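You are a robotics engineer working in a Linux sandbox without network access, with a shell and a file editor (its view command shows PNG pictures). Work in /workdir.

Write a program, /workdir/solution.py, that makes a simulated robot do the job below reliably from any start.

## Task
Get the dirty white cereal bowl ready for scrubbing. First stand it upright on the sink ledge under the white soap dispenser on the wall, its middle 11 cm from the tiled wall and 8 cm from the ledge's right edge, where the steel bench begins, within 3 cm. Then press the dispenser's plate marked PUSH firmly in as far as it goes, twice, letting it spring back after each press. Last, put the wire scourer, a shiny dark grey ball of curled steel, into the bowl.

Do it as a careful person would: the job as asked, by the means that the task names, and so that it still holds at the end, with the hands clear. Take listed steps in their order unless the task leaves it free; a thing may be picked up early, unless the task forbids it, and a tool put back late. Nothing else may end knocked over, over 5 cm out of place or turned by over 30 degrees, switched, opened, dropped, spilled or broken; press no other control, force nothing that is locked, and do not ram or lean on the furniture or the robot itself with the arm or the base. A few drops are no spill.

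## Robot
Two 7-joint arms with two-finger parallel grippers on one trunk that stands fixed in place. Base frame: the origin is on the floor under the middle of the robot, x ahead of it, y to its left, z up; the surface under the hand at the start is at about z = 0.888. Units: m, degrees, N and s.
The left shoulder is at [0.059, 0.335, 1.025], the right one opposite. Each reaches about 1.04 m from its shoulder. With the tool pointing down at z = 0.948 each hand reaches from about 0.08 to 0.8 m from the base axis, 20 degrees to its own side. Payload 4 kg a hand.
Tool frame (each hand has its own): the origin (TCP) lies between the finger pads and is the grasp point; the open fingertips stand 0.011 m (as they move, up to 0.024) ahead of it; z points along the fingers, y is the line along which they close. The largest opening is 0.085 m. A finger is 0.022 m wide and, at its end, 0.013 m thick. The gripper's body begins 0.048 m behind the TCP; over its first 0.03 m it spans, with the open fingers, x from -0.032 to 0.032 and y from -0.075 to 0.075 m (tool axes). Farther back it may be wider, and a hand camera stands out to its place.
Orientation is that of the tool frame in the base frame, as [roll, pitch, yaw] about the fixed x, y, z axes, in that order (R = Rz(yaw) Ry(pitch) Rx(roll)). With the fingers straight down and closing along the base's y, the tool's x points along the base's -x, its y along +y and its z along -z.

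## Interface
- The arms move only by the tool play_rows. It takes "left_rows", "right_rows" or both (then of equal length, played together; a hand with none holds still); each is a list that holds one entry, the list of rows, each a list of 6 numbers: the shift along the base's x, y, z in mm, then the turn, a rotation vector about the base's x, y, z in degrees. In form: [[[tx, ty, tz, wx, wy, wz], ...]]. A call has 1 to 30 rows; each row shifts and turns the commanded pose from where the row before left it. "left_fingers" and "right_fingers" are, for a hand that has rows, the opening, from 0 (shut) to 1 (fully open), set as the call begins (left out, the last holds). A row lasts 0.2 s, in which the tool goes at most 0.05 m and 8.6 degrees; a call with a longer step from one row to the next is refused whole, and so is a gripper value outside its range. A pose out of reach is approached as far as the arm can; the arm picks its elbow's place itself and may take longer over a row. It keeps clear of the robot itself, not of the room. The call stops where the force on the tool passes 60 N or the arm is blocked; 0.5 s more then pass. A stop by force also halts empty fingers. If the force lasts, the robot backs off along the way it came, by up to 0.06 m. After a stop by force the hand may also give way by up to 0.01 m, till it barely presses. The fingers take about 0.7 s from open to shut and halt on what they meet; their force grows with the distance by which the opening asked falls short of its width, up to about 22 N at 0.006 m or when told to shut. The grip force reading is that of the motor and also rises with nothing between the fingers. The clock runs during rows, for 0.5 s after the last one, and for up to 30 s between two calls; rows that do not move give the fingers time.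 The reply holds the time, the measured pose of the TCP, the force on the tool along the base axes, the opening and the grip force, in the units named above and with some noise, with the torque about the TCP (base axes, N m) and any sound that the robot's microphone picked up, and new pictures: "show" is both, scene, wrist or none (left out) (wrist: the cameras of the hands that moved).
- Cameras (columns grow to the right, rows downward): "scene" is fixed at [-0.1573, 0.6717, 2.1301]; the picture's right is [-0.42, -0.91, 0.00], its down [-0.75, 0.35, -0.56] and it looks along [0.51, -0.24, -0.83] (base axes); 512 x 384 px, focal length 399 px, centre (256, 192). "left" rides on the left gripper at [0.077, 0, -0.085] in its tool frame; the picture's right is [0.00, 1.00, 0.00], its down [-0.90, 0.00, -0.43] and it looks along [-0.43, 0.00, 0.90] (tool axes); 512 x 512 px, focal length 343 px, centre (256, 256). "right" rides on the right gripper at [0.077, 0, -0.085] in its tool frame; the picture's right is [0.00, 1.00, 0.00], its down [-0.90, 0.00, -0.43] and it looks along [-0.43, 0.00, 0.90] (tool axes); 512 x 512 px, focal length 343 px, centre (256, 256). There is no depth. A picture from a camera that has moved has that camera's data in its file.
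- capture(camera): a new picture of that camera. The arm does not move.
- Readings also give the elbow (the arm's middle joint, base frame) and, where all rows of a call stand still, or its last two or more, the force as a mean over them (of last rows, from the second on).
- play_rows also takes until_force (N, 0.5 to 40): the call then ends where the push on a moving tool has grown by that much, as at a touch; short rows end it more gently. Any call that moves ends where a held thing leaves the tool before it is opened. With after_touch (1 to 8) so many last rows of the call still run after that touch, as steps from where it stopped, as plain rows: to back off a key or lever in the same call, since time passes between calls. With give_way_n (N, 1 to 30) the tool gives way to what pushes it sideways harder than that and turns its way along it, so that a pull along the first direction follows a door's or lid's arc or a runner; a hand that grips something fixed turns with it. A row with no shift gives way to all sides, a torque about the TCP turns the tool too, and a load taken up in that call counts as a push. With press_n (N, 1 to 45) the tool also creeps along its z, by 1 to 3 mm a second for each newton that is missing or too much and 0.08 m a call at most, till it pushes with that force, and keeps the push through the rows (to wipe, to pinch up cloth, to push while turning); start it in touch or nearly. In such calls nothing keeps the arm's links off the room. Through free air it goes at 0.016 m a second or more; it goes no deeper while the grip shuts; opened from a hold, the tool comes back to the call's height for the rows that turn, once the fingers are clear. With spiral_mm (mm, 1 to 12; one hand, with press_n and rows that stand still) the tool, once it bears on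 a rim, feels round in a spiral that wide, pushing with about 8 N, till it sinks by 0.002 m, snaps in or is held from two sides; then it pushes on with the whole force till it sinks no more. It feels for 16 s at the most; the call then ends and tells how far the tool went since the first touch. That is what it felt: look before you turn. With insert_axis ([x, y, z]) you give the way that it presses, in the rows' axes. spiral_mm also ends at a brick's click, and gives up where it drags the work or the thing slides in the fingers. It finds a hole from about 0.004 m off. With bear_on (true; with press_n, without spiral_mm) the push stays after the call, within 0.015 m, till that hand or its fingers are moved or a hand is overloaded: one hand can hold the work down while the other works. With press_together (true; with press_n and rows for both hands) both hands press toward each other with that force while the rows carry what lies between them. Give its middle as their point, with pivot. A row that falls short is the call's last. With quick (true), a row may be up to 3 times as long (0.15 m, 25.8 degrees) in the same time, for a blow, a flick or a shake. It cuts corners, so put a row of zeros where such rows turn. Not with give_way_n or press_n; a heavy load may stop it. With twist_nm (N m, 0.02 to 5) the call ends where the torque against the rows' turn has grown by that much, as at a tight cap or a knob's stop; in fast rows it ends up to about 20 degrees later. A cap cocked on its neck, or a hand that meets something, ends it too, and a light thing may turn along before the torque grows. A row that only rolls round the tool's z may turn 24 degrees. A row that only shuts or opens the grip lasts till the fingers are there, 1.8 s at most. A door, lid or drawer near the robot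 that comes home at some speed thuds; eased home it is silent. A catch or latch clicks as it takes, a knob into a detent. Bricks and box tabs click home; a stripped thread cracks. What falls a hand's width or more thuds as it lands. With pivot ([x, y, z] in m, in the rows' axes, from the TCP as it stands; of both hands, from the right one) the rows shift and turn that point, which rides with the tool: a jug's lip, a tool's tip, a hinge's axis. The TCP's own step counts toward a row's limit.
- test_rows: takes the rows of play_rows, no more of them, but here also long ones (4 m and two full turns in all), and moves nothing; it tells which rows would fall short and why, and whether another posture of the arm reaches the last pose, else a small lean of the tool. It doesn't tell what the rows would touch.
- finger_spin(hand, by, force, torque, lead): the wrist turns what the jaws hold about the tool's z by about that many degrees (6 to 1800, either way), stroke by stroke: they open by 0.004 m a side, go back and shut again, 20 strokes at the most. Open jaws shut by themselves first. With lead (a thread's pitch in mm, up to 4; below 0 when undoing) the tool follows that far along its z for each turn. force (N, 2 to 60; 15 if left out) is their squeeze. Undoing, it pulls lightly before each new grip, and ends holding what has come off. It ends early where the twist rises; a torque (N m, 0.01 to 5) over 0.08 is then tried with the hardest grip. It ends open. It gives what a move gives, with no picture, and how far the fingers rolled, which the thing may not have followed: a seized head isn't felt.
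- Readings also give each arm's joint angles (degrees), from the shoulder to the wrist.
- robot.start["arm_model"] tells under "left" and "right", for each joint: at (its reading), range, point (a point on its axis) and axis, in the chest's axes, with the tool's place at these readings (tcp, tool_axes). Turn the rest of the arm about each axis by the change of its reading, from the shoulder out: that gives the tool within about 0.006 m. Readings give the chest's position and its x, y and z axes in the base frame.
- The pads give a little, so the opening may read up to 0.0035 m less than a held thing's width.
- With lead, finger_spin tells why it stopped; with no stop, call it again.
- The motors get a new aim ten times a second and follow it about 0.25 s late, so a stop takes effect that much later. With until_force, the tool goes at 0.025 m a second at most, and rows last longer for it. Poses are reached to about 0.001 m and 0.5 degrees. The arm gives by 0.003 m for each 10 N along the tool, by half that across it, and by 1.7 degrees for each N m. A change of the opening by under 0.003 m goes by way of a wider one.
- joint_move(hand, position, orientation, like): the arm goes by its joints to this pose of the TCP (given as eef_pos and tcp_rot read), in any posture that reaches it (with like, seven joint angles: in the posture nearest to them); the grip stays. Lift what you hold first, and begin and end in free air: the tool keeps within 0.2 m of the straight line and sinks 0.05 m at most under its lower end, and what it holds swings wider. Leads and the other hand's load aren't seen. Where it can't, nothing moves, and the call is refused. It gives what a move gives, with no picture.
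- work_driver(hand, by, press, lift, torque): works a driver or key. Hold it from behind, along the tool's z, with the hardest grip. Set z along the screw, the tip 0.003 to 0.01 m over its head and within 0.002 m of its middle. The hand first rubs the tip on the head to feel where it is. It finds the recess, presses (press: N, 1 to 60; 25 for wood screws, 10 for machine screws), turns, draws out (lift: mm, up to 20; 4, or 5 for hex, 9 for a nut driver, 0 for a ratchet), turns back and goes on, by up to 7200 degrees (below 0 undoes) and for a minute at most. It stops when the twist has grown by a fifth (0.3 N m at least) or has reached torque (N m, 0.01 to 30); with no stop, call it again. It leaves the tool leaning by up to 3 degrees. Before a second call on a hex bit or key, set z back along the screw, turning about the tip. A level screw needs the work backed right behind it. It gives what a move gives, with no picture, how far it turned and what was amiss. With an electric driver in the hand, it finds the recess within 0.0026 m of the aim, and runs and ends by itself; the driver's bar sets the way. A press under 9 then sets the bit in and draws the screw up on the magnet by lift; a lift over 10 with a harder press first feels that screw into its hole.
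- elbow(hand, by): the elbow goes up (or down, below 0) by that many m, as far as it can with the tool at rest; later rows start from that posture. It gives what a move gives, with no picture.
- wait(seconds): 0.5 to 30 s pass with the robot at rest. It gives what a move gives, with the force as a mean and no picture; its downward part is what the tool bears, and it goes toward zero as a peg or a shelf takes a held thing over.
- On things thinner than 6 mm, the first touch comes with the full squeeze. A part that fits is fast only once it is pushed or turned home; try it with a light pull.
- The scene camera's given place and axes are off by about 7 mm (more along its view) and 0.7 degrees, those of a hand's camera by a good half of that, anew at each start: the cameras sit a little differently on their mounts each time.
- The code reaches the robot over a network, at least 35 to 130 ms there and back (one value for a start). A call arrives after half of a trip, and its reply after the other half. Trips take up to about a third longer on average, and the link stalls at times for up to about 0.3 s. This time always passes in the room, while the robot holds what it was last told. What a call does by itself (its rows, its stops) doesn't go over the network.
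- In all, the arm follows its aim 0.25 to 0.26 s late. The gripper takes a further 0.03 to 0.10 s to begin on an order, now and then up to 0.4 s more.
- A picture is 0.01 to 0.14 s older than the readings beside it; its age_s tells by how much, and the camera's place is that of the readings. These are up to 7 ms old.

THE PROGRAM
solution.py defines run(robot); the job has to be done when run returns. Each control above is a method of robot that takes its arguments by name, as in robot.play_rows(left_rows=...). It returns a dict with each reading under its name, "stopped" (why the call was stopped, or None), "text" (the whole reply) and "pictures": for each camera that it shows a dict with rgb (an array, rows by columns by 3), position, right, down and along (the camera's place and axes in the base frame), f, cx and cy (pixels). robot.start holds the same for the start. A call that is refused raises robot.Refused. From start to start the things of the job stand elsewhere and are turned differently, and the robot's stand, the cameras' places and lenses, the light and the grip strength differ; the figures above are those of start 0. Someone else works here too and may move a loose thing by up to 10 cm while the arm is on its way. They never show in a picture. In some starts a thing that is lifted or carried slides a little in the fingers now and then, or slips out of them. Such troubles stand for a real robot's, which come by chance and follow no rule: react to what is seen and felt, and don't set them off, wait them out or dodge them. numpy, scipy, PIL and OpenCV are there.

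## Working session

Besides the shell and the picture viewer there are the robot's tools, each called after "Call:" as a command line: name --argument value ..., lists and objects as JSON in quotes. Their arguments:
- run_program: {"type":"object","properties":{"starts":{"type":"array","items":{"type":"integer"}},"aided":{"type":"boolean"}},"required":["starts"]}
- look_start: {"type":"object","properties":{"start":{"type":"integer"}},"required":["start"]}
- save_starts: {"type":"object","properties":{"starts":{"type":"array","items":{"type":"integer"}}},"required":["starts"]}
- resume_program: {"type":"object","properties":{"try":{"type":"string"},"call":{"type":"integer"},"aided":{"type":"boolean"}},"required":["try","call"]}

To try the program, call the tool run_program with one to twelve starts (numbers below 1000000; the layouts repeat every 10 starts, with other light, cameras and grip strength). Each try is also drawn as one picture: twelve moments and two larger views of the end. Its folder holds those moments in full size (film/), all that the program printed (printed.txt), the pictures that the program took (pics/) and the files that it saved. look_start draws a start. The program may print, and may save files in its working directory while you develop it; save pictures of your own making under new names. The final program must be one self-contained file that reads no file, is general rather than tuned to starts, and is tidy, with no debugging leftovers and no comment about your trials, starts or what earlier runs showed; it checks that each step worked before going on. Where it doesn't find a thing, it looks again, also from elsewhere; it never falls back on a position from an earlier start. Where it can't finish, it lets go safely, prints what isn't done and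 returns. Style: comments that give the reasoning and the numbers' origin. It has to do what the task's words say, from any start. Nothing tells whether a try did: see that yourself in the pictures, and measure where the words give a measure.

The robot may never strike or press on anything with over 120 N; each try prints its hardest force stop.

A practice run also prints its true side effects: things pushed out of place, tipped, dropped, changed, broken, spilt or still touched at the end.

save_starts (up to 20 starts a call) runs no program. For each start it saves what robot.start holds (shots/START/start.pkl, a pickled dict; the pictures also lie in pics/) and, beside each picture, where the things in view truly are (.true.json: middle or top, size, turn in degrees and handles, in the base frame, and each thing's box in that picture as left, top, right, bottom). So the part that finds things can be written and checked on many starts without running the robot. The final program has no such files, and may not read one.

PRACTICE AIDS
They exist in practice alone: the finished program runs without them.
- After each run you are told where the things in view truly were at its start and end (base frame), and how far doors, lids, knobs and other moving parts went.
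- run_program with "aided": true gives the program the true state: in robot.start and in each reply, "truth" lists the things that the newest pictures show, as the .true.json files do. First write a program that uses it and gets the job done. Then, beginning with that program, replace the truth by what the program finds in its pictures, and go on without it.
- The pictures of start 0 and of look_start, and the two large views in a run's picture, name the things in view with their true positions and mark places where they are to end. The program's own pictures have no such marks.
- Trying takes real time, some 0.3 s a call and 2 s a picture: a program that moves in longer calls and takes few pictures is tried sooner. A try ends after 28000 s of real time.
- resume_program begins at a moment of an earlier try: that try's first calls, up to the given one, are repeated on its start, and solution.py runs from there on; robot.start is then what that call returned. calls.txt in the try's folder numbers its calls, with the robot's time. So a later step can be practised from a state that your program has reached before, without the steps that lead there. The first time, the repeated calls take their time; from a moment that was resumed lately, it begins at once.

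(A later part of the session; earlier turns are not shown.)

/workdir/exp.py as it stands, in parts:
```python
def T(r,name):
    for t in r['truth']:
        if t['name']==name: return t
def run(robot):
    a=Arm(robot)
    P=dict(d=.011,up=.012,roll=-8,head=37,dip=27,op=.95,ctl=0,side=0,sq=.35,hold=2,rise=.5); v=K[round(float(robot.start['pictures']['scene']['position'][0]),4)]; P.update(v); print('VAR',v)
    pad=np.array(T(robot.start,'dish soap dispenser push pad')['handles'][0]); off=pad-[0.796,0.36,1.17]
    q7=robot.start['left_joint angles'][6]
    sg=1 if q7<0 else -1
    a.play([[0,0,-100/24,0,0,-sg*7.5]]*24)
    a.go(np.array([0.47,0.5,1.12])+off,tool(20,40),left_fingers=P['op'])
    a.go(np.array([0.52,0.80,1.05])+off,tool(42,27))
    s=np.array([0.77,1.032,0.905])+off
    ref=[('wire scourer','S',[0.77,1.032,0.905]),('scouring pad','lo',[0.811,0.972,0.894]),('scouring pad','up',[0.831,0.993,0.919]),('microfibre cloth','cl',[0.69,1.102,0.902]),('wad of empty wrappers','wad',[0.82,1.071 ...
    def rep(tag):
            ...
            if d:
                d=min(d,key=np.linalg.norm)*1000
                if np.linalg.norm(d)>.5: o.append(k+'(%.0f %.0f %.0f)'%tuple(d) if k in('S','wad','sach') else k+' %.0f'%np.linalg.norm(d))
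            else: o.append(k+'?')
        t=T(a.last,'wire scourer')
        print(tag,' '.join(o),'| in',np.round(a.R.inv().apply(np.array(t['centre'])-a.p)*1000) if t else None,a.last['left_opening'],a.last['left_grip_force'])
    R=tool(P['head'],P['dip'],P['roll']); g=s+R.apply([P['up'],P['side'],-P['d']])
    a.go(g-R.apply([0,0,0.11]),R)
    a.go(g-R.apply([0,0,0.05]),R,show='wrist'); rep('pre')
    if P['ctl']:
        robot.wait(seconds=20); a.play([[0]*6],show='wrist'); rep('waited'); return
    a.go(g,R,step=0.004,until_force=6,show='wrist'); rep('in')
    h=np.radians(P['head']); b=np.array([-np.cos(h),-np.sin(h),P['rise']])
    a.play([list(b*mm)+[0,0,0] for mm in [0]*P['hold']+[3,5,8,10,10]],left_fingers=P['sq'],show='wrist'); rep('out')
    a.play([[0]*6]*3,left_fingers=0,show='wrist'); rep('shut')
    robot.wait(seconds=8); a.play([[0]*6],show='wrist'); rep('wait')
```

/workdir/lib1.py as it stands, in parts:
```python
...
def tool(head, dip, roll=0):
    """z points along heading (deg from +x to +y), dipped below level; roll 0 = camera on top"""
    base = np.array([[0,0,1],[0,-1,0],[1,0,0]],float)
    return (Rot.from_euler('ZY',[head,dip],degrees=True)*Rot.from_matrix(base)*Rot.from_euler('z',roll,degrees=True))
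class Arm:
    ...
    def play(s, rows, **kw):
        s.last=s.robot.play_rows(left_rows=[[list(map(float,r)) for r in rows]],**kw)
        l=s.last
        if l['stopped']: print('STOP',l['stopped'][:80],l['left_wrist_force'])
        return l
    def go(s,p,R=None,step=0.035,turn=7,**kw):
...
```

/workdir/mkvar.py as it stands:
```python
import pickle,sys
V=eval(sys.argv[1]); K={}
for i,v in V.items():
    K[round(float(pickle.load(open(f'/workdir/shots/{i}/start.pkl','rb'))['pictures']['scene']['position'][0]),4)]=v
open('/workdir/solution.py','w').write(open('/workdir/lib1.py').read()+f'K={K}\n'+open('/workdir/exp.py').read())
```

Call:
run_program --starts '[0,10,3,13,5,2]' --aided true

```text
start 0: the program ran to its end; ended at 36 s after 10 calls; force stops 0; side effects: none; picture: runs/007_start0/film.png
truly, at the start (base frame, m): cereal bowl middle [0.38, 0.395, 0.914], turned -90.0 degrees; sink ledge top [0.54, 0.395, 0.88], turned -90.0 degrees; dish soap dispenser push pad middle [0.802, 0.36, 1.172], slid to -0.0 (shut 0.0, open 0.012); wire scourer middle [0.77, 1.032, 0.905]; dish brush middle [0.528, -0.33, 0.908], turned 86.0 degrees; teaspoon middle [0.48, -0.435, 0.895], turned -88.0 degrees; ramekin middle [0.595, -0.1, 0.935], turned -90.0 degrees; sponge middle [0.69, -0.25, 0.904]; spoon middle [0.48, 0.02, 0.897], turned -86.0 degrees; dinner plate middle [0.71, -0.48, 0.9], turned -90.0 degrees; top drawer middle [0.354, -0.542, 0.732], slid to 0.0 (shut 0.0, open 0.42)
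truly, at the end (base frame, m): cereal bowl middle [0.38, 0.395, 0.914], turned -90.0 degrees; sink ledge top [0.54, 0.395, 0.88], turned -90.0 degrees; dish soap dispenser push pad middle [0.802, 0.36, 1.172], slid to -0.0 (shut 0.0, open 0.012); wire scourer middle [0.747, 1.012, 0.909]; scouring pad middle [0.816, 0.972, 0.894]; scouring pad middle [0.837, 0.993, 0.918]; microfibre cloth middle [0.689, 1.098, 0.9]; wad of empty wrappers middle [0.821, 1.077, 0.912]; empty descaler sachet middle [0.805, 1.121, 0.92]; cream cleaner bottle middle [0.811, 0.904, 1.028], turned -18.0 degrees; cream cleaner flip lid middle [0.799, 0.936, 1.166], turned to 150.0 degrees (shut 0.0, open 165.0); dish brush middle [0.528, -0.33, 0.908], turned 86.0 degrees; teaspoon middle [0.48, -0.435, 0.895], turned -88.0 degrees; tap heat knob middle [0.808, 0.714, 0.946], turned to -0.0 degrees (shut 0.0, open 60.0); tap lever middle [0.75, 0.688, 0.979], turned to 0.0 degrees (shut 0.0, open 38.0); tap spout middle [0.729, 0.77, 1.199], turned to 0.0 degrees (shut -55.0, open 55.0)
truly, parts that move: dish soap dispenser push pad slides from 0 (shut) to 12 (open) mm: -0 at the start, -0 to -0 on the way, -0 at the end; top drawer slides from 0 (shut) to 420 (open) mm: 0 at the start, 0 to 0 on the way, 0 at the end; tap lever turns from 0 (shut) to 38 (open) degrees: 0 at the start, 0 to 0 on the way, 0 at the end; spray trigger turns from 0 (shut) to 20 (open) degrees: -0 at the start, -0 to -0 on the way, -0 at the end; tap spout turns from -55 (shut) to 55 (open) degrees: 0 at the start, 0 to 0 on the way, 0 at the end; tap heat knob turns from 0 (shut) to 60 (open) degrees: -0 at the start, -0 to -0 on the way, -0 at the end; cream cleaner flip lid turns from 0 (shut) to 165 (open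) degrees: 150 at the start, 150 to 150 on the way, 150 at the end
VAR {}
pre  | in [-12.  -1.  62.] 0.0814 0.0
in lo 5 up 6 cl 2 | in [-13.   1.  10.] 0.0814 0.1
out S(-23 -18 12) lo 5 up 6 cl 5 wad(1 6 0) sach(-9 20 -42) | in [-15.   2.  19.] 0.0314 3.3
shut S(-24 -18 8) lo 5 up 6 cl 5 wad(1 6 0) sach(-9 20 -42) | in [-18.   1.  21.] 0.0128 20.9
wait S(-23 -20 4) lo 5 up 6 cl 5 wad(1 6 0) sach(-9 20 -42) | in [-22.   3.  22.] 0.0113 17.1

start 10: the program ran to its end; ended at 33 s after 10 calls; force stops 0; side effects: wire scourer is still touched; picture: runs/007_start10/film.png
truly, at the start (base frame, m): cereal bowl middle [0.38, 0.395, 0.914], turned -90.0 degrees; sink ledge top [0.54, 0.395, 0.88], turned -90.0 degrees; dish soap dispenser push pad middle [0.802, 0.36, 1.172], slid to -0.0 (shut 0.0, open 0.012); wire scourer middle [0.77, 1.032, 0.905]; dish brush middle [0.528, -0.33, 0.908], turned 86.0 degrees; teaspoon middle [0.48, -0.435, 0.895], turned -88.0 degrees; ramekin middle [0.595, -0.1, 0.935], turned -90.0 degrees; sponge middle [0.69, -0.25, 0.904]; spoon middle [0.48, 0.02, 0.897], turned -86.0 degrees; dinner plate middle [0.71, -0.48, 0.9], turned -90.0 degrees; top drawer middle [0.354, -0.542, 0.732], slid to 0.0 (shut 0.0, open 0.42)
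truly, at the end (base frame, m): cereal bowl middle [0.38, 0.395, 0.914], turned -90.0 degrees; sink ledge top [0.54, 0.395, 0.88], turned -90.0 degrees; dish soap dispenser push pad middle [0.802, 0.36, 1.172], slid to -0.0 (shut 0.0, open 0.012); wire scourer middle [0.746, 1.016, 0.918]; scouring pad middle [0.814, 0.972, 0.894]; scouring pad middle [0.834, 0.993, 0.919]; microfibre cloth middle [0.691, 1.098, 0.9]; wad of empty wrappers middle [0.818, 1.072, 0.912]; empty descaler sachet middle [0.803, 1.119, 0.92]; cream cleaner bottle middle [0.811, 0.904, 1.028], turned -18.0 degrees; cream cleaner flip lid middle [0.799, 0.936, 1.166], turned to 150.0 degrees (shut 0.0, open 165.0); dish brush middle [0.528, -0.33, 0.908], turned 86.0 degrees; teaspoon middle [0.48, -0.435, 0.895], turned -88.0 degrees; tap heat knob middle [0.808, 0.714, 0.946], turned to -0.0 degrees (shut 0.0, open 60.0); tap lever middle [0.75, 0.688, 0.979], turned to 0.0 degrees (shut 0.0, open 38.0); tap spout middle [0.729, 0.77, 1.199], turned to 0.0 degrees (shut -55.0, open 55.0)
truly, parts that move: dish soap dispenser push pad slides from 0 (shut) to 12 (open) mm: -0 at the start, -0 to -0 on the way, -0 at the end; top drawer slides from 0 (shut) to 420 (open) mm: 0 at the start, 0 to 0 on the way, 0 at the end; tap lever turns from 0 (shut) to 38 (open) degrees: 0 at the start, 0 to 0 on the way, 0 at the end; spray trigger turns from 0 (shut) to 20 (open) degrees: -0 at the start, -0 to -0 on the way, -0 at the end; tap spout turns from -55 (shut) to 55 (open) degrees: 0 at the start, 0 to 0 on the way, 0 at the end; tap heat knob turns from 0 (shut) to 60 (open) degrees: -0 at the start, -0 to -0 on the way, -0 at the end; cream cleaner flip lid turns from 0 (shut) to 165 (open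) degrees: 150 at the start, 150 to 150 on the way, 150 at the end
VAR {'hold': 1}
pre  | in [-13.  -1.  60.] 0.081 0.1
in S(1 0 0) lo 4 up 6 cl 3 | in [-9.  3. 10.] 0.081 0.0
out S(-24 -17 16) lo 3 up 3 cl 5 wad(-2 1 0) sach(-11 18 -42) | in [-9.  1. 18.] 0.0307 5.2
shut S(-24 -15 14) lo 3 up 3 cl 5 wad(-2 1 0) sach(-11 18 -42) | in [-10.   0.  20.] 0.0137 27.0
wait S(-24 -16 13) lo 3 up 3 cl 5 wad(-2 1 0) sach(-11 18 -42) | in [-11.   1.  20.] 0.0135 25.9

start 3: the program ran to its end; ended at 32 s after 10 calls; force stops 0; side effects: wire scourer is still touched; picture: runs/007_start3/film.png
truly, at the start (base frame, m): cereal bowl middle [0.356, 0.345, 0.914], turned -90.0 degrees; sink ledge top [0.54, 0.345, 0.88], turned -90.0 degrees; dish soap dispenser push pad middle [0.802, 0.31, 1.172], slid to -0.0 (shut 0.0, open 0.012); wire scourer middle [0.77, 0.982, 0.905]; dish brush middle [0.528, -0.38, 0.908], turned 86.0 degrees; teaspoon middle [0.48, -0.485, 0.895], turned -88.0 degrees; ramekin middle [0.595, -0.15, 0.935], turned -90.0 degrees; spoon middle [0.48, -0.03, 0.897], turned -86.0 degrees; sponge middle [0.69, -0.3, 0.904]
truly, at the end (base frame, m): cereal bowl middle [0.356, 0.345, 0.914], turned -90.0 degrees; sink ledge top [0.54, 0.345, 0.88], turned -90.0 degrees; dish soap dispenser push pad middle [0.802, 0.31, 1.172], slid to -0.0 (shut 0.0, open 0.012); wire scourer middle [0.751, 0.963, 0.915]; scouring pad middle [0.818, 0.921, 0.894]; scouring pad middle [0.838, 0.943, 0.919]; wad of empty wrappers middle [0.82, 1.026, 0.912]; microfibre cloth middle [0.689, 1.052, 0.902]; empty descaler sachet middle [0.811, 1.071, 0.92]; cream cleaner bottle middle [0.811, 0.854, 1.028], turned -18.0 degrees; cream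 cleaner flip lid middle [0.799, 0.886, 1.166], turned to 150.0 degrees (shut 0.0, open 165.0); dish brush middle [0.528, -0.38, 0.908], turned 86.0 degrees; tap heat knob middle [0.808, 0.664, 0.946], turned to -0.0 degrees (shut 0.0, open 60.0); teaspoon middle [0.48, -0.485, 0.895], turned -88.0 degrees; tap lever middle [0.75, 0.638, 0.979], turned to 0.0 degrees (shut 0.0, open 38.0); ramekin middle [0.595, -0.15, 0.935], turned -90.0 degrees
truly, parts that move: dish soap dispenser push pad slides from 0 (shut) to 12 (open) mm: -0 at the start, -0 to -0 on the way, -0 at the end; tap lever turns from 0 (shut) to 38 (open) degrees: 0 at the start, 0 to 0 on the way, 0 at the end; spray trigger turns from 0 (shut) to 20 (open) degrees: -0 at the start, -0 to -0 on the way, -0 at the end; tap spout turns from -55 (shut) to 55 (open) degrees: 0 at the start, 0 to 0 on the way, 0 at the end; tap heat knob turns from 0 (shut) to 60 (open) degrees: -0 at the start, -0 to -0 on the way, -0 at the end; cream cleaner flip lid turns from 0 (shut) to 165 (open) degrees: 150 at the start, 150 to 150 on the way, 150 at the end
VAR {'up': 0.016, 'd': 0.008}
pre  | in [-16.   0.  58.] 0.0814 0.0
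in S(2 -0 0) lo 7 up 8 sach(0 1 -1) | in [-15.   1.   9.] 0.0814 0.0
out S(-22 -19 15) lo 7 up 7 cl 1 wad(0 5 0) sach(-3 20 -42) | in [-16.   2.  16.] 0.0294 4.4
shut S(-21 -17 13) lo 7 up 7 cl 1 wad(0 5 0) sach(-3 20 -42) | in [-17.   1.  18.] 0.0112 33.7
wait S(-19 -19 10) lo 7 up 7 cl 1 wad(0 5 0) sach(-3 20 -42) | in [-19.   3.  20.] 0.0096 28.7

start 13: the program ran to its end; ended at 35 s after 10 calls; force stops 0; side effects: wire scourer is still touched; picture: runs/007_start13/film.png
truly, at the start (base frame, m): cereal bowl middle [0.356, 0.345, 0.914], turned -90.0 degrees; sink ledge top [0.54, 0.345, 0.88], turned -90.0 degrees; dish soap dispenser push pad middle [0.802, 0.31, 1.172], slid to -0.0 (shut 0.0, open 0.012); wire scourer middle [0.77, 0.982, 0.905]; dish brush middle [0.528, -0.38, 0.908], turned 86.0 degrees; teaspoon middle [0.48, -0.485, 0.895], turned -88.0 degrees; ramekin middle [0.595, -0.15, 0.935], turned -90.0 degrees; spoon middle [0.48, -0.03, 0.897], turned -86.0 degrees; sponge middle [0.69, -0.3, 0.904]
truly, at the end (base frame, m): cereal bowl middle [0.356, 0.345, 0.914], turned -90.0 degrees; sink ledge top [0.54, 0.345, 0.88], turned -90.0 degrees; dish soap dispenser push pad middle [0.802, 0.31, 1.172], slid to -0.0 (shut 0.0, open 0.012); wire scourer middle [0.762, 0.961, 0.903]; scouring pad middle [0.822, 0.916, 0.894]; scouring pad middle [0.838, 0.939, 0.919]; microfibre cloth middle [0.689, 1.05, 0.901]; wad of empty wrappers middle [0.825, 1.024, 0.912]; empty descaler sachet middle [0.815, 1.075, 0.924]; cream cleaner bottle middle [0.811, 0.854, 1.028], turned -18.0 degrees; cream cleaner flip lid middle [0.799, 0.886, 1.166], turned to 150.0 degrees (shut 0.0, open 165.0); dish brush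 middle [0.528, -0.38, 0.908], turned 86.0 degrees; tap heat knob middle [0.808, 0.664, 0.946], turned to -0.0 degrees (shut 0.0, open 60.0); teaspoon middle [0.48, -0.485, 0.895], turned -88.0 degrees; tap lever middle [0.75, 0.638, 0.979], turned to 0.0 degrees (shut 0.0, open 38.0); tap spout middle [0.729, 0.72, 1.199], turned to 0.0 degrees (shut -55.0, open 55.0)
truly, parts that move: dish soap dispenser push pad slides from 0 (shut) to 12 (open) mm: -0 at the start, -0 to -0 on the way, -0 at the end; tap lever turns from 0 (shut) to 38 (open) degrees: 0 at the start, 0 to 0 on the way, 0 at the end; spray trigger turns from 0 (shut) to 20 (open) degrees: -0 at the start, -0 to -0 on the way, -0 at the end; tap spout turns from -55 (shut) to 55 (open) degrees: 0 at the start, 0 to 0 on the way, 0 at the end; tap heat knob turns from 0 (shut) to 60 (open) degrees: -0 at the start, -0 to -0 on the way, -0 at the end; cream cleaner flip lid turns from 0 (shut) to 165 (open) degrees: 150 at the start, 150 to 150 on the way, 150 at the end
VAR {'d': 0.015}
pre  | in [-12.   2.  66.] 0.081 0.1
in lo 2 up 4 cl 2 | in [-12.  -1.  15.] 0.081 0.1
out S(-17 -16 9) lo 3 up 1 cl 2 wad(5 3 0) sach(1 24 -38) | in [-16.   2.  31.] 0.031 2.3
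shut S(-8 -21 -3) lo 12 up 7 cl 2 wad(5 3 0) sach(1 24 -38) | in [-25.   9.  39.] 0.0 0.0
wait S(-8 -21 -2) lo 13 up 8 cl 2 wad(5 3 0) sach(1 24 -38) | in [-25.   9.  38.] 0.0 0.0

start 5: the program ran to its end; ended at 33 s after 10 calls; force stops 0; side effects: wire scourer is still touched; picture: runs/007_start5/film.png
truly, at the start (base frame, m): cereal bowl middle [0.4, 0.345, 0.914], turned -90.0 degrees; sink ledge top [0.59, 0.345, 0.88], turned -90.0 degrees; dish soap dispenser push pad middle [0.852, 0.31, 1.172], slid to -0.0 (shut 0.0, open 0.012); wire scourer middle [0.82, 0.982, 0.905]; dish brush middle [0.578, -0.38, 0.908], turned 86.0 degrees; teaspoon middle [0.53, -0.485, 0.895], turned -88.0 degrees; ramekin middle [0.645, -0.15, 0.935], turned -90.0 degrees; spoon middle [0.53, -0.03, 0.897], turned -86.0 degrees; sponge middle [0.74, -0.3, 0.904]
truly, at the end (base frame, m): cereal bowl middle [0.4, 0.345, 0.914], turned -90.0 degrees; dish soap dispenser push pad middle [0.852, 0.31, 1.172], slid to -0.0 (shut 0.0, open 0.012); wire scourer middle [0.804, 0.961, 0.913]; scouring pad middle [0.883, 0.955, 0.918]; scouring pad middle [0.87, 0.921, 0.894]; wad of empty wrappers middle [0.871, 1.023, 0.912]; microfibre cloth middle [0.74, 1.052, 0.902]; empty descaler sachet middle [0.852, 1.066, 0.921]; cream cleaner bottle middle [0.861, 0.854, 1.028], turned -18.0 degrees; cream cleaner flip lid middle [0.849, 0.886, 1.166], turned to 150.0 degrees (shut 0.0, open 165.0); tap heat knob middle [0.858, 0.664, 0.946], turned to -0.0 degrees (shut 0.0, open 60.0); dish brush middle [0.578, -0.38, 0.908], turned 86.0 degrees; tap lever middle [0.8, 0.638, 0.979], turned to 0.0 degrees (shut 0.0, open 38.0); teaspoon middle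 [0.53, -0.485, 0.895], turned -88.0 degrees; tap spout middle [0.779, 0.72, 1.199], turned to 0.0 degrees (shut -55.0, open 55.0); sink plug middle [0.677, 0.895, 0.596], turned -28.0 degrees
truly, parts that move: dish soap dispenser push pad slides from 0 (shut) to 12 (open) mm: -0 at the start, -0 to -0 on the way, -0 at the end; tap lever turns from 0 (shut) to 38 (open) degrees: 0 at the start, 0 to 0 on the way, 0 at the end; spray trigger turns from 0 (shut) to 20 (open) degrees: -0 at the start, -0 to -0 on the way, -0 at the end; tap spout turns from -55 (shut) to 55 (open) degrees: 0 at the start, 0 to 0 on the way, 0 at the end; tap heat knob turns from 0 (shut) to 60 (open) degrees: -0 at the start, -0 to -0 on the way, -0 at the end; cream cleaner flip lid turns from 0 (shut) to 165 (open) degrees: 150 at the start, 150 to 150 on the way, 150 at the end
VAR {'side': 0.004}
pre  | in [-9. -2. 60.] 0.081 0.0
in S(4 -2 0) lo 8 up 10 wad(1 1 0) sach(0 2 -1) | in [-10.  -0.  13.] 0.081 0.1
out S(-17 -20 13) lo 9 up 12 wad(1 2 0) sach(-12 15 -41) | in [-12.   1.  23.] 0.0303 4.0
shut S(-17 -21 9) lo 9 up 12 wad(1 2 0) sach(-12 15 -41) | in [-15.   1.  25.] 0.0103 30.8
wait S(-16 -21 8) lo 9 up 12 wad(1 2 0) sach(-12 15 -41) | in [-16.   1.  26.] 0.0099 28.2

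start 2: the program ran to its end; ended at 31 s after 10 calls; force stops 0; side effects: wire scourer is still touched; picture: runs/007_start2/film.png
truly, at the start (base frame, m): cereal bowl middle [0.355, 0.273, 0.914], turned 179.0 degrees; sink ledge top [0.59, 0.295, 0.88], turned -90.0 degrees; dish soap dispenser push pad middle [0.852, 0.26, 1.172], slid to -0.0 (shut 0.0, open 0.012); wire scourer middle [0.82, 0.932, 0.905]; dish brush middle [0.578, -0.43, 0.908], turned 86.0 degrees; teaspoon middle [0.53, -0.535, 0.895], turned -88.0 degrees; spoon middle [0.53, -0.08, 0.897], turned -86.0 degrees; ramekin middle [0.645, -0.2, 0.935], turned -90.0 degrees; sponge middle [0.74, -0.35, 0.904]
truly, at the end (base frame, m): cereal bowl middle [0.355, 0.273, 0.914], turned 179.0 degrees; dish soap dispenser push pad middle [0.852, 0.26, 1.172], slid to -0.0 (shut 0.0, open 0.012); wire scourer middle [0.799, 0.914, 0.934]; scouring pad middle [0.881, 0.894, 0.919]; scouring pad middle [0.863, 0.872, 0.894]; microfibre cloth middle [0.739, 0.998, 0.9]; wad of empty wrappers middle [0.871, 0.976, 0.912]; empty descaler sachet middle [0.852, 1.019, 0.919]; cream cleaner bottle middle [0.861, 0.804, 1.028], turned -18.0 degrees; cream cleaner flip lid middle [0.849, 0.836, 1.166], turned to 150.0 degrees (shut 0.0, open 165.0); dish brush middle [0.578, -0.43, 0.908], turned 86.0 degrees; tap lever middle [0.8, 0.588, 0.979], turned to 0.0 degrees (shut 0.0, open 38.0); tap spout middle [0.779, 0.67, 1.199], turned to 0.0 degrees (shut -55.0, open 55.0); teaspoon middle [0.53, -0.535, 0.895], turned -88.0 degrees; spoon middle [0.53, -0.08, 0.897], turned -86.0 degrees; ramekin middle [0.645, -0.2, 0.935], turned -90.0 degrees
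truly, parts that move: dish soap dispenser push pad slides from 0 (shut) to 12 (open) mm: -0 at the start, -0 to -0 on the way, -0 at the end; tap lever turns from 0 (shut) to 38 (open) degrees: 0 at the start, 0 to 0 on the way, 0 at the end; spray trigger turns from 0 (shut) to 20 (open) degrees: -0 at the start, -0 to -0 on the way, -0 at the end; tap spout turns from -55 (shut) to 55 (open) degrees: 0 at the start, 0 to 0 on the way, 0 at the end; cream cleaner flip lid turns from 0 (shut) to 165 (open) degrees: 150 at the start, 150 to 150 on the way, 150 at the end
VAR {'rise': 1}
pre  | in [-12.   1.  59.] 0.081 0.1
in lo 3 up 5 cl 4 | in [-10.  -1.  12.] 0.081 0.0
out S(-21 -17 33) lo 2 up 1 cl 5 wad(1 5 0) sach(-12 18 -43) | in [-9.  0. 20.] 0.0308 4.3
shut S(-21 -17 30) lo 2 up 1 cl 5 wad(1 5 0) sach(-12 18 -43) | in [-12.   0.  21.] 0.0111 37.0
wait S(-21 -18 29) lo 2 up 1 cl 5 wad(1 5 0) sach(-12 18 -43) | in [-13.   1.  21.] 0.0107 35.6
```

```bash
cd /workdir
python3 - <<'EOF'
s=open('exp.py').read()
i=s.index("    if P['ctl']:")
s=s[:i]+'''    def watch(tag,n,dt):
        out=[]
        for i in range(n):
            r=robot.capture(camera='left')
            t=T(r,'empty descaler sachet'); w=T(r,'wad of empty wrappers')
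            c=np.array(t['corners']).ravel()-np.tile(off,4)-np.array([[0.878,1.099,0.983],[0.782,1.15,0.982],[0.768,1.099,0.93],[0.841,1.053,0.962]]).ravel()
            print(' ',tag,i,'sach',np.round((np.array(t['centre'])-off-[0.814,1.101,0.962])*1000),'wad',np.round((np.array(w['centre'])-off-[0.82,1.071,0.912])*1000))
            if t['centre'][2]<0.94: return True
            robot.wait(seconds=dt)
    if P['ctl']==1:
        a.go(g,R,step=0.004,until_force=6,show='wrist'); rep('in')
        a.play([[0]*6],left_fingers=.70,show='wrist'); rep('pinch')
        if watch('held',5,3): return
        h=np.radians(P['head']); b=np.array([-np.cos(h),-np.sin(h),0.2])
        for k,op in enumerate((.65,.6,.55,.5,.45)):
            a.play([list(b*1.5)+[0,0,0]]*2)
            a.play([[0]*6],left_fingers=op,show='wrist'); rep(op)
            if watch('back',2,2): return
    if P['ctl']==2:
        a.play([[0]*6],left_fingers=0)
        R=tool(40,25,0); q=np.array([0.776,0.965,0.90])+off
        a.go(q-R.apply([0,0,0.06]),R); a.go(q-R.apply([0,0,0.024]),R,step=.003,until_force=3,show='wrist'); rep('pad')
        watch('pad',5,4)
'''
open('exp.py','w').write(s)
EOF
python3 mkvar.py "{0:dict(ctl=1,d=.017,up=.008),3:dict(ctl=1,d=.014,up=.008,side=-.003),10:dict(ctl=2)}"
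```

```text
(no output)
```

Call:
run_program --starts '[0,3,10]' --aided true

```text
start 0: the program ran to its end; ended at 64 s after 38 calls; force stops 0; side effects: wire scourer is still touched; picture: runs/008_start0/film.png
truly, at the start (base frame, m): cereal bowl middle [0.38, 0.395, 0.914], turned -90.0 degrees; sink ledge top [0.54, 0.395, 0.88], turned -90.0 degrees; dish soap dispenser push pad middle [0.802, 0.36, 1.172], slid to -0.0 (shut 0.0, open 0.012); wire scourer middle [0.77, 1.032, 0.905]; dish brush middle [0.528, -0.33, 0.908], turned 86.0 degrees; teaspoon middle [0.48, -0.435, 0.895], turned -88.0 degrees; ramekin middle [0.595, -0.1, 0.935], turned -90.0 degrees; sponge middle [0.69, -0.25, 0.904]; spoon middle [0.48, 0.02, 0.897], turned -86.0 degrees; dinner plate middle [0.71, -0.48, 0.9], turned -90.0 degrees; top drawer middle [0.354, -0.542, 0.732], slid to 0.0 (shut 0.0, open 0.42)
truly, at the end (base frame, m): cereal bowl middle [0.38, 0.395, 0.914], turned -90.0 degrees; sink ledge top [0.54, 0.395, 0.88], turned -90.0 degrees; dish soap dispenser push pad middle [0.802, 0.36, 1.172], slid to -0.0 (shut 0.0, open 0.012); wire scourer middle [0.767, 1.029, 0.905]; scouring pad middle [0.813, 0.971, 0.894]; scouring pad middle [0.83, 0.994, 0.919]; wad of empty wrappers middle [0.821, 1.075, 0.912]; microfibre cloth middle [0.69, 1.098, 0.901]; empty descaler sachet middle [0.815, 1.122, 0.92]; cream cleaner bottle middle [0.811, 0.904, 1.028], turned -18.0 degrees; cream cleaner flip lid middle [0.799, 0.936, 1.166], turned to 150.0 degrees (shut 0.0, open 165.0); dish brush middle [0.528, -0.33, 0.908], turned 86.0 degrees; teaspoon middle [0.48, -0.435, 0.895], turned -88.0 degrees; tap heat knob middle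 [0.808, 0.714, 0.946], turned to -0.0 degrees (shut 0.0, open 60.0); tap lever middle [0.75, 0.688, 0.979], turned to 0.0 degrees (shut 0.0, open 38.0); sink plug middle [0.627, 0.945, 0.596], turned -28.0 degrees
truly, parts that move: dish soap dispenser push pad slides from 0 (shut) to 12 (open) mm: -0 at the start, -0 to -0 on the way, -0 at the end; top drawer slides from 0 (shut) to 420 (open) mm: 0 at the start, 0 to 0 on the way, 0 at the end; tap lever turns from 0 (shut) to 38 (open) degrees: 0 at the start, 0 to 0 on the way, 0 at the end; spray trigger turns from 0 (shut) to 20 (open) degrees: -0 at the start, -0 to -0 on the way, -0 at the end; tap spout turns from -55 (shut) to 55 (open) degrees: 0 at the start, 0 to 0 on the way, 0 at the end; tap heat knob turns from 0 (shut) to 60 (open) degrees: -0 at the start, -0 to -0 on the way, -0 at the end; cream cleaner flip lid turns from 0 (shut) to 165 (open) degrees: 150 at the start, 150 to 150 on the way, 150 at the end
VAR {'ctl': 1, 'd': 0.017, 'up': 0.008}
pre  | in [-8.  0. 67.] 0.0814 0.0
in up 1 cl 4 | in [-8.  0. 17.] 0.0814 0.1
pinch S(3 1 0) lo 2 up 1 cl 3 wad(2 3 0) sach(1 3 0) | in [-7.  1. 19.] 0.0598 0.7
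  held 0 sach [1. 3. 0.] wad [2. 3. 0.]
  held 1 sach [1. 3. 0.] wad [2. 3. 0.]
  held 2 sach [1. 3. 0.] wad [2. 3. 0.]
  held 3 sach [1. 3. 0.] wad [2. 3. 0.]
  held 4 sach [1. 3. 0.] wad [2. 3. 0.]
0.65 S(2 1 0) lo 2 up 1 cl 3 wad(2 3 0) sach(-1 3 -1) | in [-7.  2. 21.] 0.0542 1.0
  back 0 sach [-1.  3. -1.] wad [2. 3. 0.]
  back 1 sach [-1.  3. -1.] wad [2. 3. 0.]
0.6 S(0 -1 0) lo 2 up 1 cl 4 wad(2 2 0) sach(-3 4 -2) | in [-7.  1. 22.] 0.0504 1.1
  back 0 sach [-3.  4. -2.] wad [2. 2. 0.]
  back 1 sach [-3.  4. -2.] wad [2. 2. 0.]
0.55 S(-2 -2 0) lo 2 up 1 cl 4 wad(1 2 0) sach(-5 4 -4) | in [-7.  1. 23.] 0.046 1.0
  back 0 sach [-5.  4. -4.] wad [1. 2. 0.]
  back 1 sach [-5.  4. -4.] wad [1. 2. 0.]
0.5 S(-3 -3 0) lo 2 up 1 cl 4 wad(1 4 0) sach(1 21 -42) | in [-7.  1. 24.] 0.0415 1.1
  back 0 sach [  1.  21. -42.] wad [1. 4. 0.]

start 3: the program ran to its end; ended at 75 s after 47 calls; force stops 0; side effects: wire scourer is still touched; picture: runs/008_start3/film.png
truly, at the start (base frame, m): cereal bowl middle [0.356, 0.345, 0.914], turned -90.0 degrees; sink ledge top [0.54, 0.345, 0.88], turned -90.0 degrees; dish soap dispenser push pad middle [0.802, 0.31, 1.172], slid to -0.0 (shut 0.0, open 0.012); wire scourer middle [0.77, 0.982, 0.905]; dish brush middle [0.528, -0.38, 0.908], turned 86.0 degrees; teaspoon middle [0.48, -0.485, 0.895], turned -88.0 degrees; ramekin middle [0.595, -0.15, 0.935], turned -90.0 degrees; spoon middle [0.48, -0.03, 0.897], turned -86.0 degrees; sponge middle [0.69, -0.3, 0.904]
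truly, at the end (base frame, m): cereal bowl middle [0.356, 0.345, 0.914], turned -90.0 degrees; sink ledge top [0.54, 0.345, 0.88], turned -90.0 degrees; dish soap dispenser push pad middle [0.802, 0.31, 1.172], slid to -0.0 (shut 0.0, open 0.012); wire scourer middle [0.763, 0.98, 0.906]; scouring pad middle [0.81, 0.923, 0.894]; scouring pad middle [0.829, 0.944, 0.919]; wad of empty wrappers middle [0.821, 1.024, 0.912]; microfibre cloth middle [0.693, 1.048, 0.9]; empty descaler sachet middle [0.812, 1.055, 0.961]; cream cleaner bottle middle [0.811, 0.854, 1.028], turned -18.0 degrees; cream cleaner flip lid middle [0.799, 0.886, 1.166], turned to 150.0 degrees (shut 0.0, open 165.0); dish brush middle [0.528, -0.38, 0.908], turned 86.0 degrees; teaspoon middle [0.48, -0.485, 0.895], turned -88.0 degrees; tap heat knob middle [0.808, 0.664, 0.946], turned to -0.0 degrees (shut 0.0, open 60.0); tap lever middle [0.75, 0.638, 0.979], turned to 0.0 degrees (shut 0.0, open 38.0); ramekin middle [0.595, -0.15, 0.935], turned -90.0 degrees
truly, parts that move: dish soap dispenser push pad slides from 0 (shut) to 12 (open) mm: -0 at the start, -0 to -0 on the way, -0 at the end; tap lever turns from 0 (shut) to 38 (open) degrees: 0 at the start, 0 to 0 on the way, 0 at the end; spray trigger turns from 0 (shut) to 20 (open) degrees: -0 at the start, -0 to -0 on the way, -0 at the end; tap spout turns from -55 (shut) to 55 (open) degrees: 0 at the start, 0 to 0 on the way, 0 at the end; tap heat knob turns from 0 (shut) to 60 (open) degrees: -0 at the start, -0 to -0 on the way, -0 at the end; cream cleaner flip lid turns from 0 (shut) to 165 (open) degrees: 150 at the start, 150 to 150 on the way, 150 at the end
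VAR {'ctl': 1, 'd': 0.014, 'up': 0.008, 'side': -0.003}
pre  | in [-9.  3. 65.] 0.0814 0.0
in up 2 cl 3 | in [-7.  3. 14.] 0.0814 0.1
pinch S(2 4 0) lo 1 up 2 cl 7 wad(1 3 0) sach(1 3 1) | in [-5.  1. 18.] 0.0598 1.6
  held 0 sach [1. 3. 1.] wad [1. 3. 0.]
  held 1 sach [1. 3. 1.] wad [1. 3. 0.]
  held 2 sach [1. 3. 1.] wad [1. 3. 0.]
  held 3 sach [1. 3. 1.] wad [1. 3. 0.]
  held 4 sach [1. 3. 1.] wad [1. 3. 0.]
0.65 S(1 3 0) lo 1 up 2 cl 6 wad(1 4 0) sach(0 4 0) | in [-6.  1. 19.] 0.0548 0.6
  back 0 sach [0. 4. 0.] wad [1. 4. 0.]
  back 1 sach [0. 4. 0.] wad [1. 4. 0.]
0.6 S(-1 1 0) lo 1 up 2 cl 5 wad(1 3 0) sach(-2 4 -1) | in [-6.  1. 20.] 0.05 1.4
  back 0 sach [-2.  4. -1.] wad [1. 3. 0.]
  back 1 sach [-2.  4. -1.] wad [1. 3. 0.]
0.55 S(-3 -0 0) lo 1 up 2 cl 5 wad(1 3 0) sach(-2 4 -1) | in [-7.  1. 20.] 0.0467 1.4
  back 0 sach [-2.  4. -1.] wad [1. 3. 0.]
  back 1 sach [-2.  4. -1.] wad [1. 3. 0.]
0.5 S(-5 -1 1) lo 1 up 2 cl 5 wad(1 3 0) sach(-2 4 -1) | in [-6.  1. 21.] 0.0414 1.9
  back 0 sach [-2.  4. -1.] wad [1. 3. 0.]
  back 1 sach [-2.  4. -1.] wad [1. 3. 0.]
0.45 S(-7 -2 1) lo 1 up 2 cl 5 wad(1 3 0) sach(-2 4 -1) | in [-6.  1. 22.] 0.0386 2.4
  back 0 sach [-2.  4. -1.] wad [1. 3. 0.]
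  back 1 sach [-2.  4. -1.] wad [1. 3. 0.]

start 10: the program ran to its end; ended at 44 s after 18 calls; force stops 0; side effects: cream cleaner is still touched; green pad is still touched; picture: runs/008_start10/film.png
truly, at the start (base frame, m): cereal bowl middle [0.38, 0.395, 0.914], turned -90.0 degrees; sink ledge top [0.54, 0.395, 0.88], turned -90.0 degrees; dish soap dispenser push pad middle [0.802, 0.36, 1.172], slid to -0.0 (shut 0.0, open 0.012); wire scourer middle [0.77, 1.032, 0.905]; dish brush middle [0.528, -0.33, 0.908], turned 86.0 degrees; teaspoon middle [0.48, -0.435, 0.895], turned -88.0 degrees; ramekin middle [0.595, -0.1, 0.935], turned -90.0 degrees; sponge middle [0.69, -0.25, 0.904]; spoon middle [0.48, 0.02, 0.897], turned -86.0 degrees; dinner plate middle [0.71, -0.48, 0.9], turned -90.0 degrees; top drawer middle [0.354, -0.542, 0.732], slid to 0.0 (shut 0.0, open 0.42)
truly, at the end (base frame, m): cereal bowl middle [0.38, 0.395, 0.914], turned -90.0 degrees; dish soap dispenser push pad middle [0.802, 0.36, 1.172], slid to -0.0 (shut 0.0, open 0.012); wire scourer middle [0.771, 1.033, 0.905]; scouring pad middle [0.815, 0.975, 0.893]; scouring pad middle [0.835, 0.996, 0.919]; cream cleaner bottle middle [0.812, 0.904, 1.028], turned -18.0 degrees; wad of empty wrappers middle [0.82, 1.072, 0.912]; microfibre cloth middle [0.69, 1.102, 0.902]; empty descaler sachet middle [0.814, 1.102, 0.962]; tap heat knob middle [0.808, 0.714, 0.946], turned to -0.0 degrees (shut 0.0, open 60.0); cream cleaner flip lid middle [0.801, 0.935, 1.166], turned to 150.1 degrees (shut 0.0, open 165.0); tap lever middle [0.75, 0.688, 0.979], turned to 0.0 degrees (shut 0.0, open 38.0); dish brush middle [0.528, -0.33, 0.908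], turned 86.0 degrees; teaspoon middle [0.48, -0.435, 0.895], turned -88.0 degrees; spray bottle middle [0.826, 0.628, 0.998], turned -80.0 degrees; tap spout middle [0.729, 0.77, 1.199], turned to 0.0 degrees (shut -55.0, open 55.0)
truly, parts that move: dish soap dispenser push pad slides from 0 (shut) to 12 (open) mm: -0 at the start, -0 to -0 on the way, -0 at the end; top drawer slides from 0 (shut) to 420 (open) mm: 0 at the start, 0 to 0 on the way, 0 at the end; tap lever turns from 0 (shut) to 38 (open) degrees: 0 at the start, 0 to 0 on the way, 0 at the end; spray trigger turns from 0 (shut) to 20 (open) degrees: -0 at the start, -0 to -0 on the way, -0 at the end; tap spout turns from -55 (shut) to 55 (open) degrees: 0 at the start, 0 to 0 on the way, 0 at the end; tap heat knob turns from 0 (shut) to 60 (open) degrees: -0 at the start, -0 to -0 on the way, -0 at the end; cream cleaner flip lid turns from 0 (shut) to 165 (open) degrees: 150 at the start, 150 to 150.1 on the way, 150.1 at the end
VAR {'ctl': 2}
pre  | in [-14.  -0.  60.] 0.081 0.1
pad S(1 1 0) lo 5 up 5 wad(0 1 0) sach(0 1 0) bot 1 | in [ 22. -53.  60.] 0.0 21.3
  pad 0 sach [0. 1. 0.] wad [0. 1. 0.]
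  pad 1 sach [0. 1. 0.] wad [0. 1. 0.]
  pad 2 sach [0. 1. 0.] wad [0. 1. 0.]
  pad 3 sach [0. 1. 0.] wad [0. 1. 0.]
  pad 4 sach [0. 1. 0.] wad [0. 1. 0.]
```

```bash
cd /workdir
python3 - <<'EOF'
s=open('exp.py').read()
i=s.index("    def watch(")
s=s[:i]+'''    W0=np.array([[0.875,1.056,0.911],[0.761,1.111,0.91],[0.752,1.094,0.909],[0.868,1.038,0.909]])
    trace=[]
    def tr(tag):
        def d(n,c):
            t=T(a.last,n); return '?' if t is None else '%.0f,%.0f'%tuple((np.array(t['centre'])-off-c)[:2]*1000)
        trace.append(f"{tag}:S{d('wire scourer',ref[0][2])} w{d('wad of empty wrappers',ref[4][2])} s{d('empty descaler sachet',ref[5][2])}")
    a.go(g,R,step=0.004,until_force=6,show='wrist'); rep('in')
    h=np.radians(P['head']); b=np.array([-np.cos(h),-np.sin(h),0]); r=np.array([np.sin(h),-np.cos(h),0]); u=np.array([0,0,1.])
    for op,mb,mr,mu in P['seq']:
        row=list((b*mb+r*mr+u*mu)/2)+[0,0,0]
        a.play([row,row],left_fingers=op/85,show='wrist'); tr(op)
    print(' | '.join(trace))
    a.go(a.p+[0,0,0.02]+b*0.025,step=0.006)
    for op in(.25,.12): a.play([[0]*6],left_fingers=op)
    a.play([[0]*6]*3,left_fingers=0,show='wrist'); rep('shut')
'''
s=s.replace("print('VAR',v)","print('VAR',{k:x for k,x in v.items() if k!='seq'})").replace("; rep('pre')","").replace("d=.011,up=.012,roll=-8,head=37,dip=27,op=.95","d=.008,up=.007,roll=-10,head=36,dip=27,op=.9")
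open('exp.py','w').write(s)
EOF
python3 mkvar.py "{0:dict(n='drag',seq=[(76.5,2,7,0),(70,2,0,0),(66,2,0,0),(62,3,0,0),(56,3,0,1),(48,4,0,1),(38,4,0,2)]),
10:dict(n='small',seq=[(72,1,0,0),(68.5,2,1,0),(65,3,1,0),(61.5,3,1,0),(58,3,0,0),(52,3,0,1),(45,4,0,1),(36,4,0,2)]),
3:dict(n='small-lift',seq=[(72,1,0,0),(68.5,2,1,1),(65,2,1,2),(61.5,2,1,3),(58,2,0,3),(52,2,0,3),(45,3,0,3),(36,4,0,2)]),
13:dict(n='left',side=-.004,d=.011,seq=[(60,3,0,0),(55,3,0,0),(51,3,0,0),(46,3,0,0),(42,3,0,1),(36,4,0,2)]),
5:dict(n='drag2',op=.86,seq=[(73,4,5,0),(68,3,2,0),(64,3,0,0),(60,3,0,0),(54,3,0,1),(46,4,0,1),(38,4,0,2)]),
2:dict(n='pushfar',side=-.004,d=.008,seq=[(45,0,0,0),(45,2,0,0),(45,3,0,0),(42,4,0,1),(36,4,0,2)])}"
```

```text
(no output)
```

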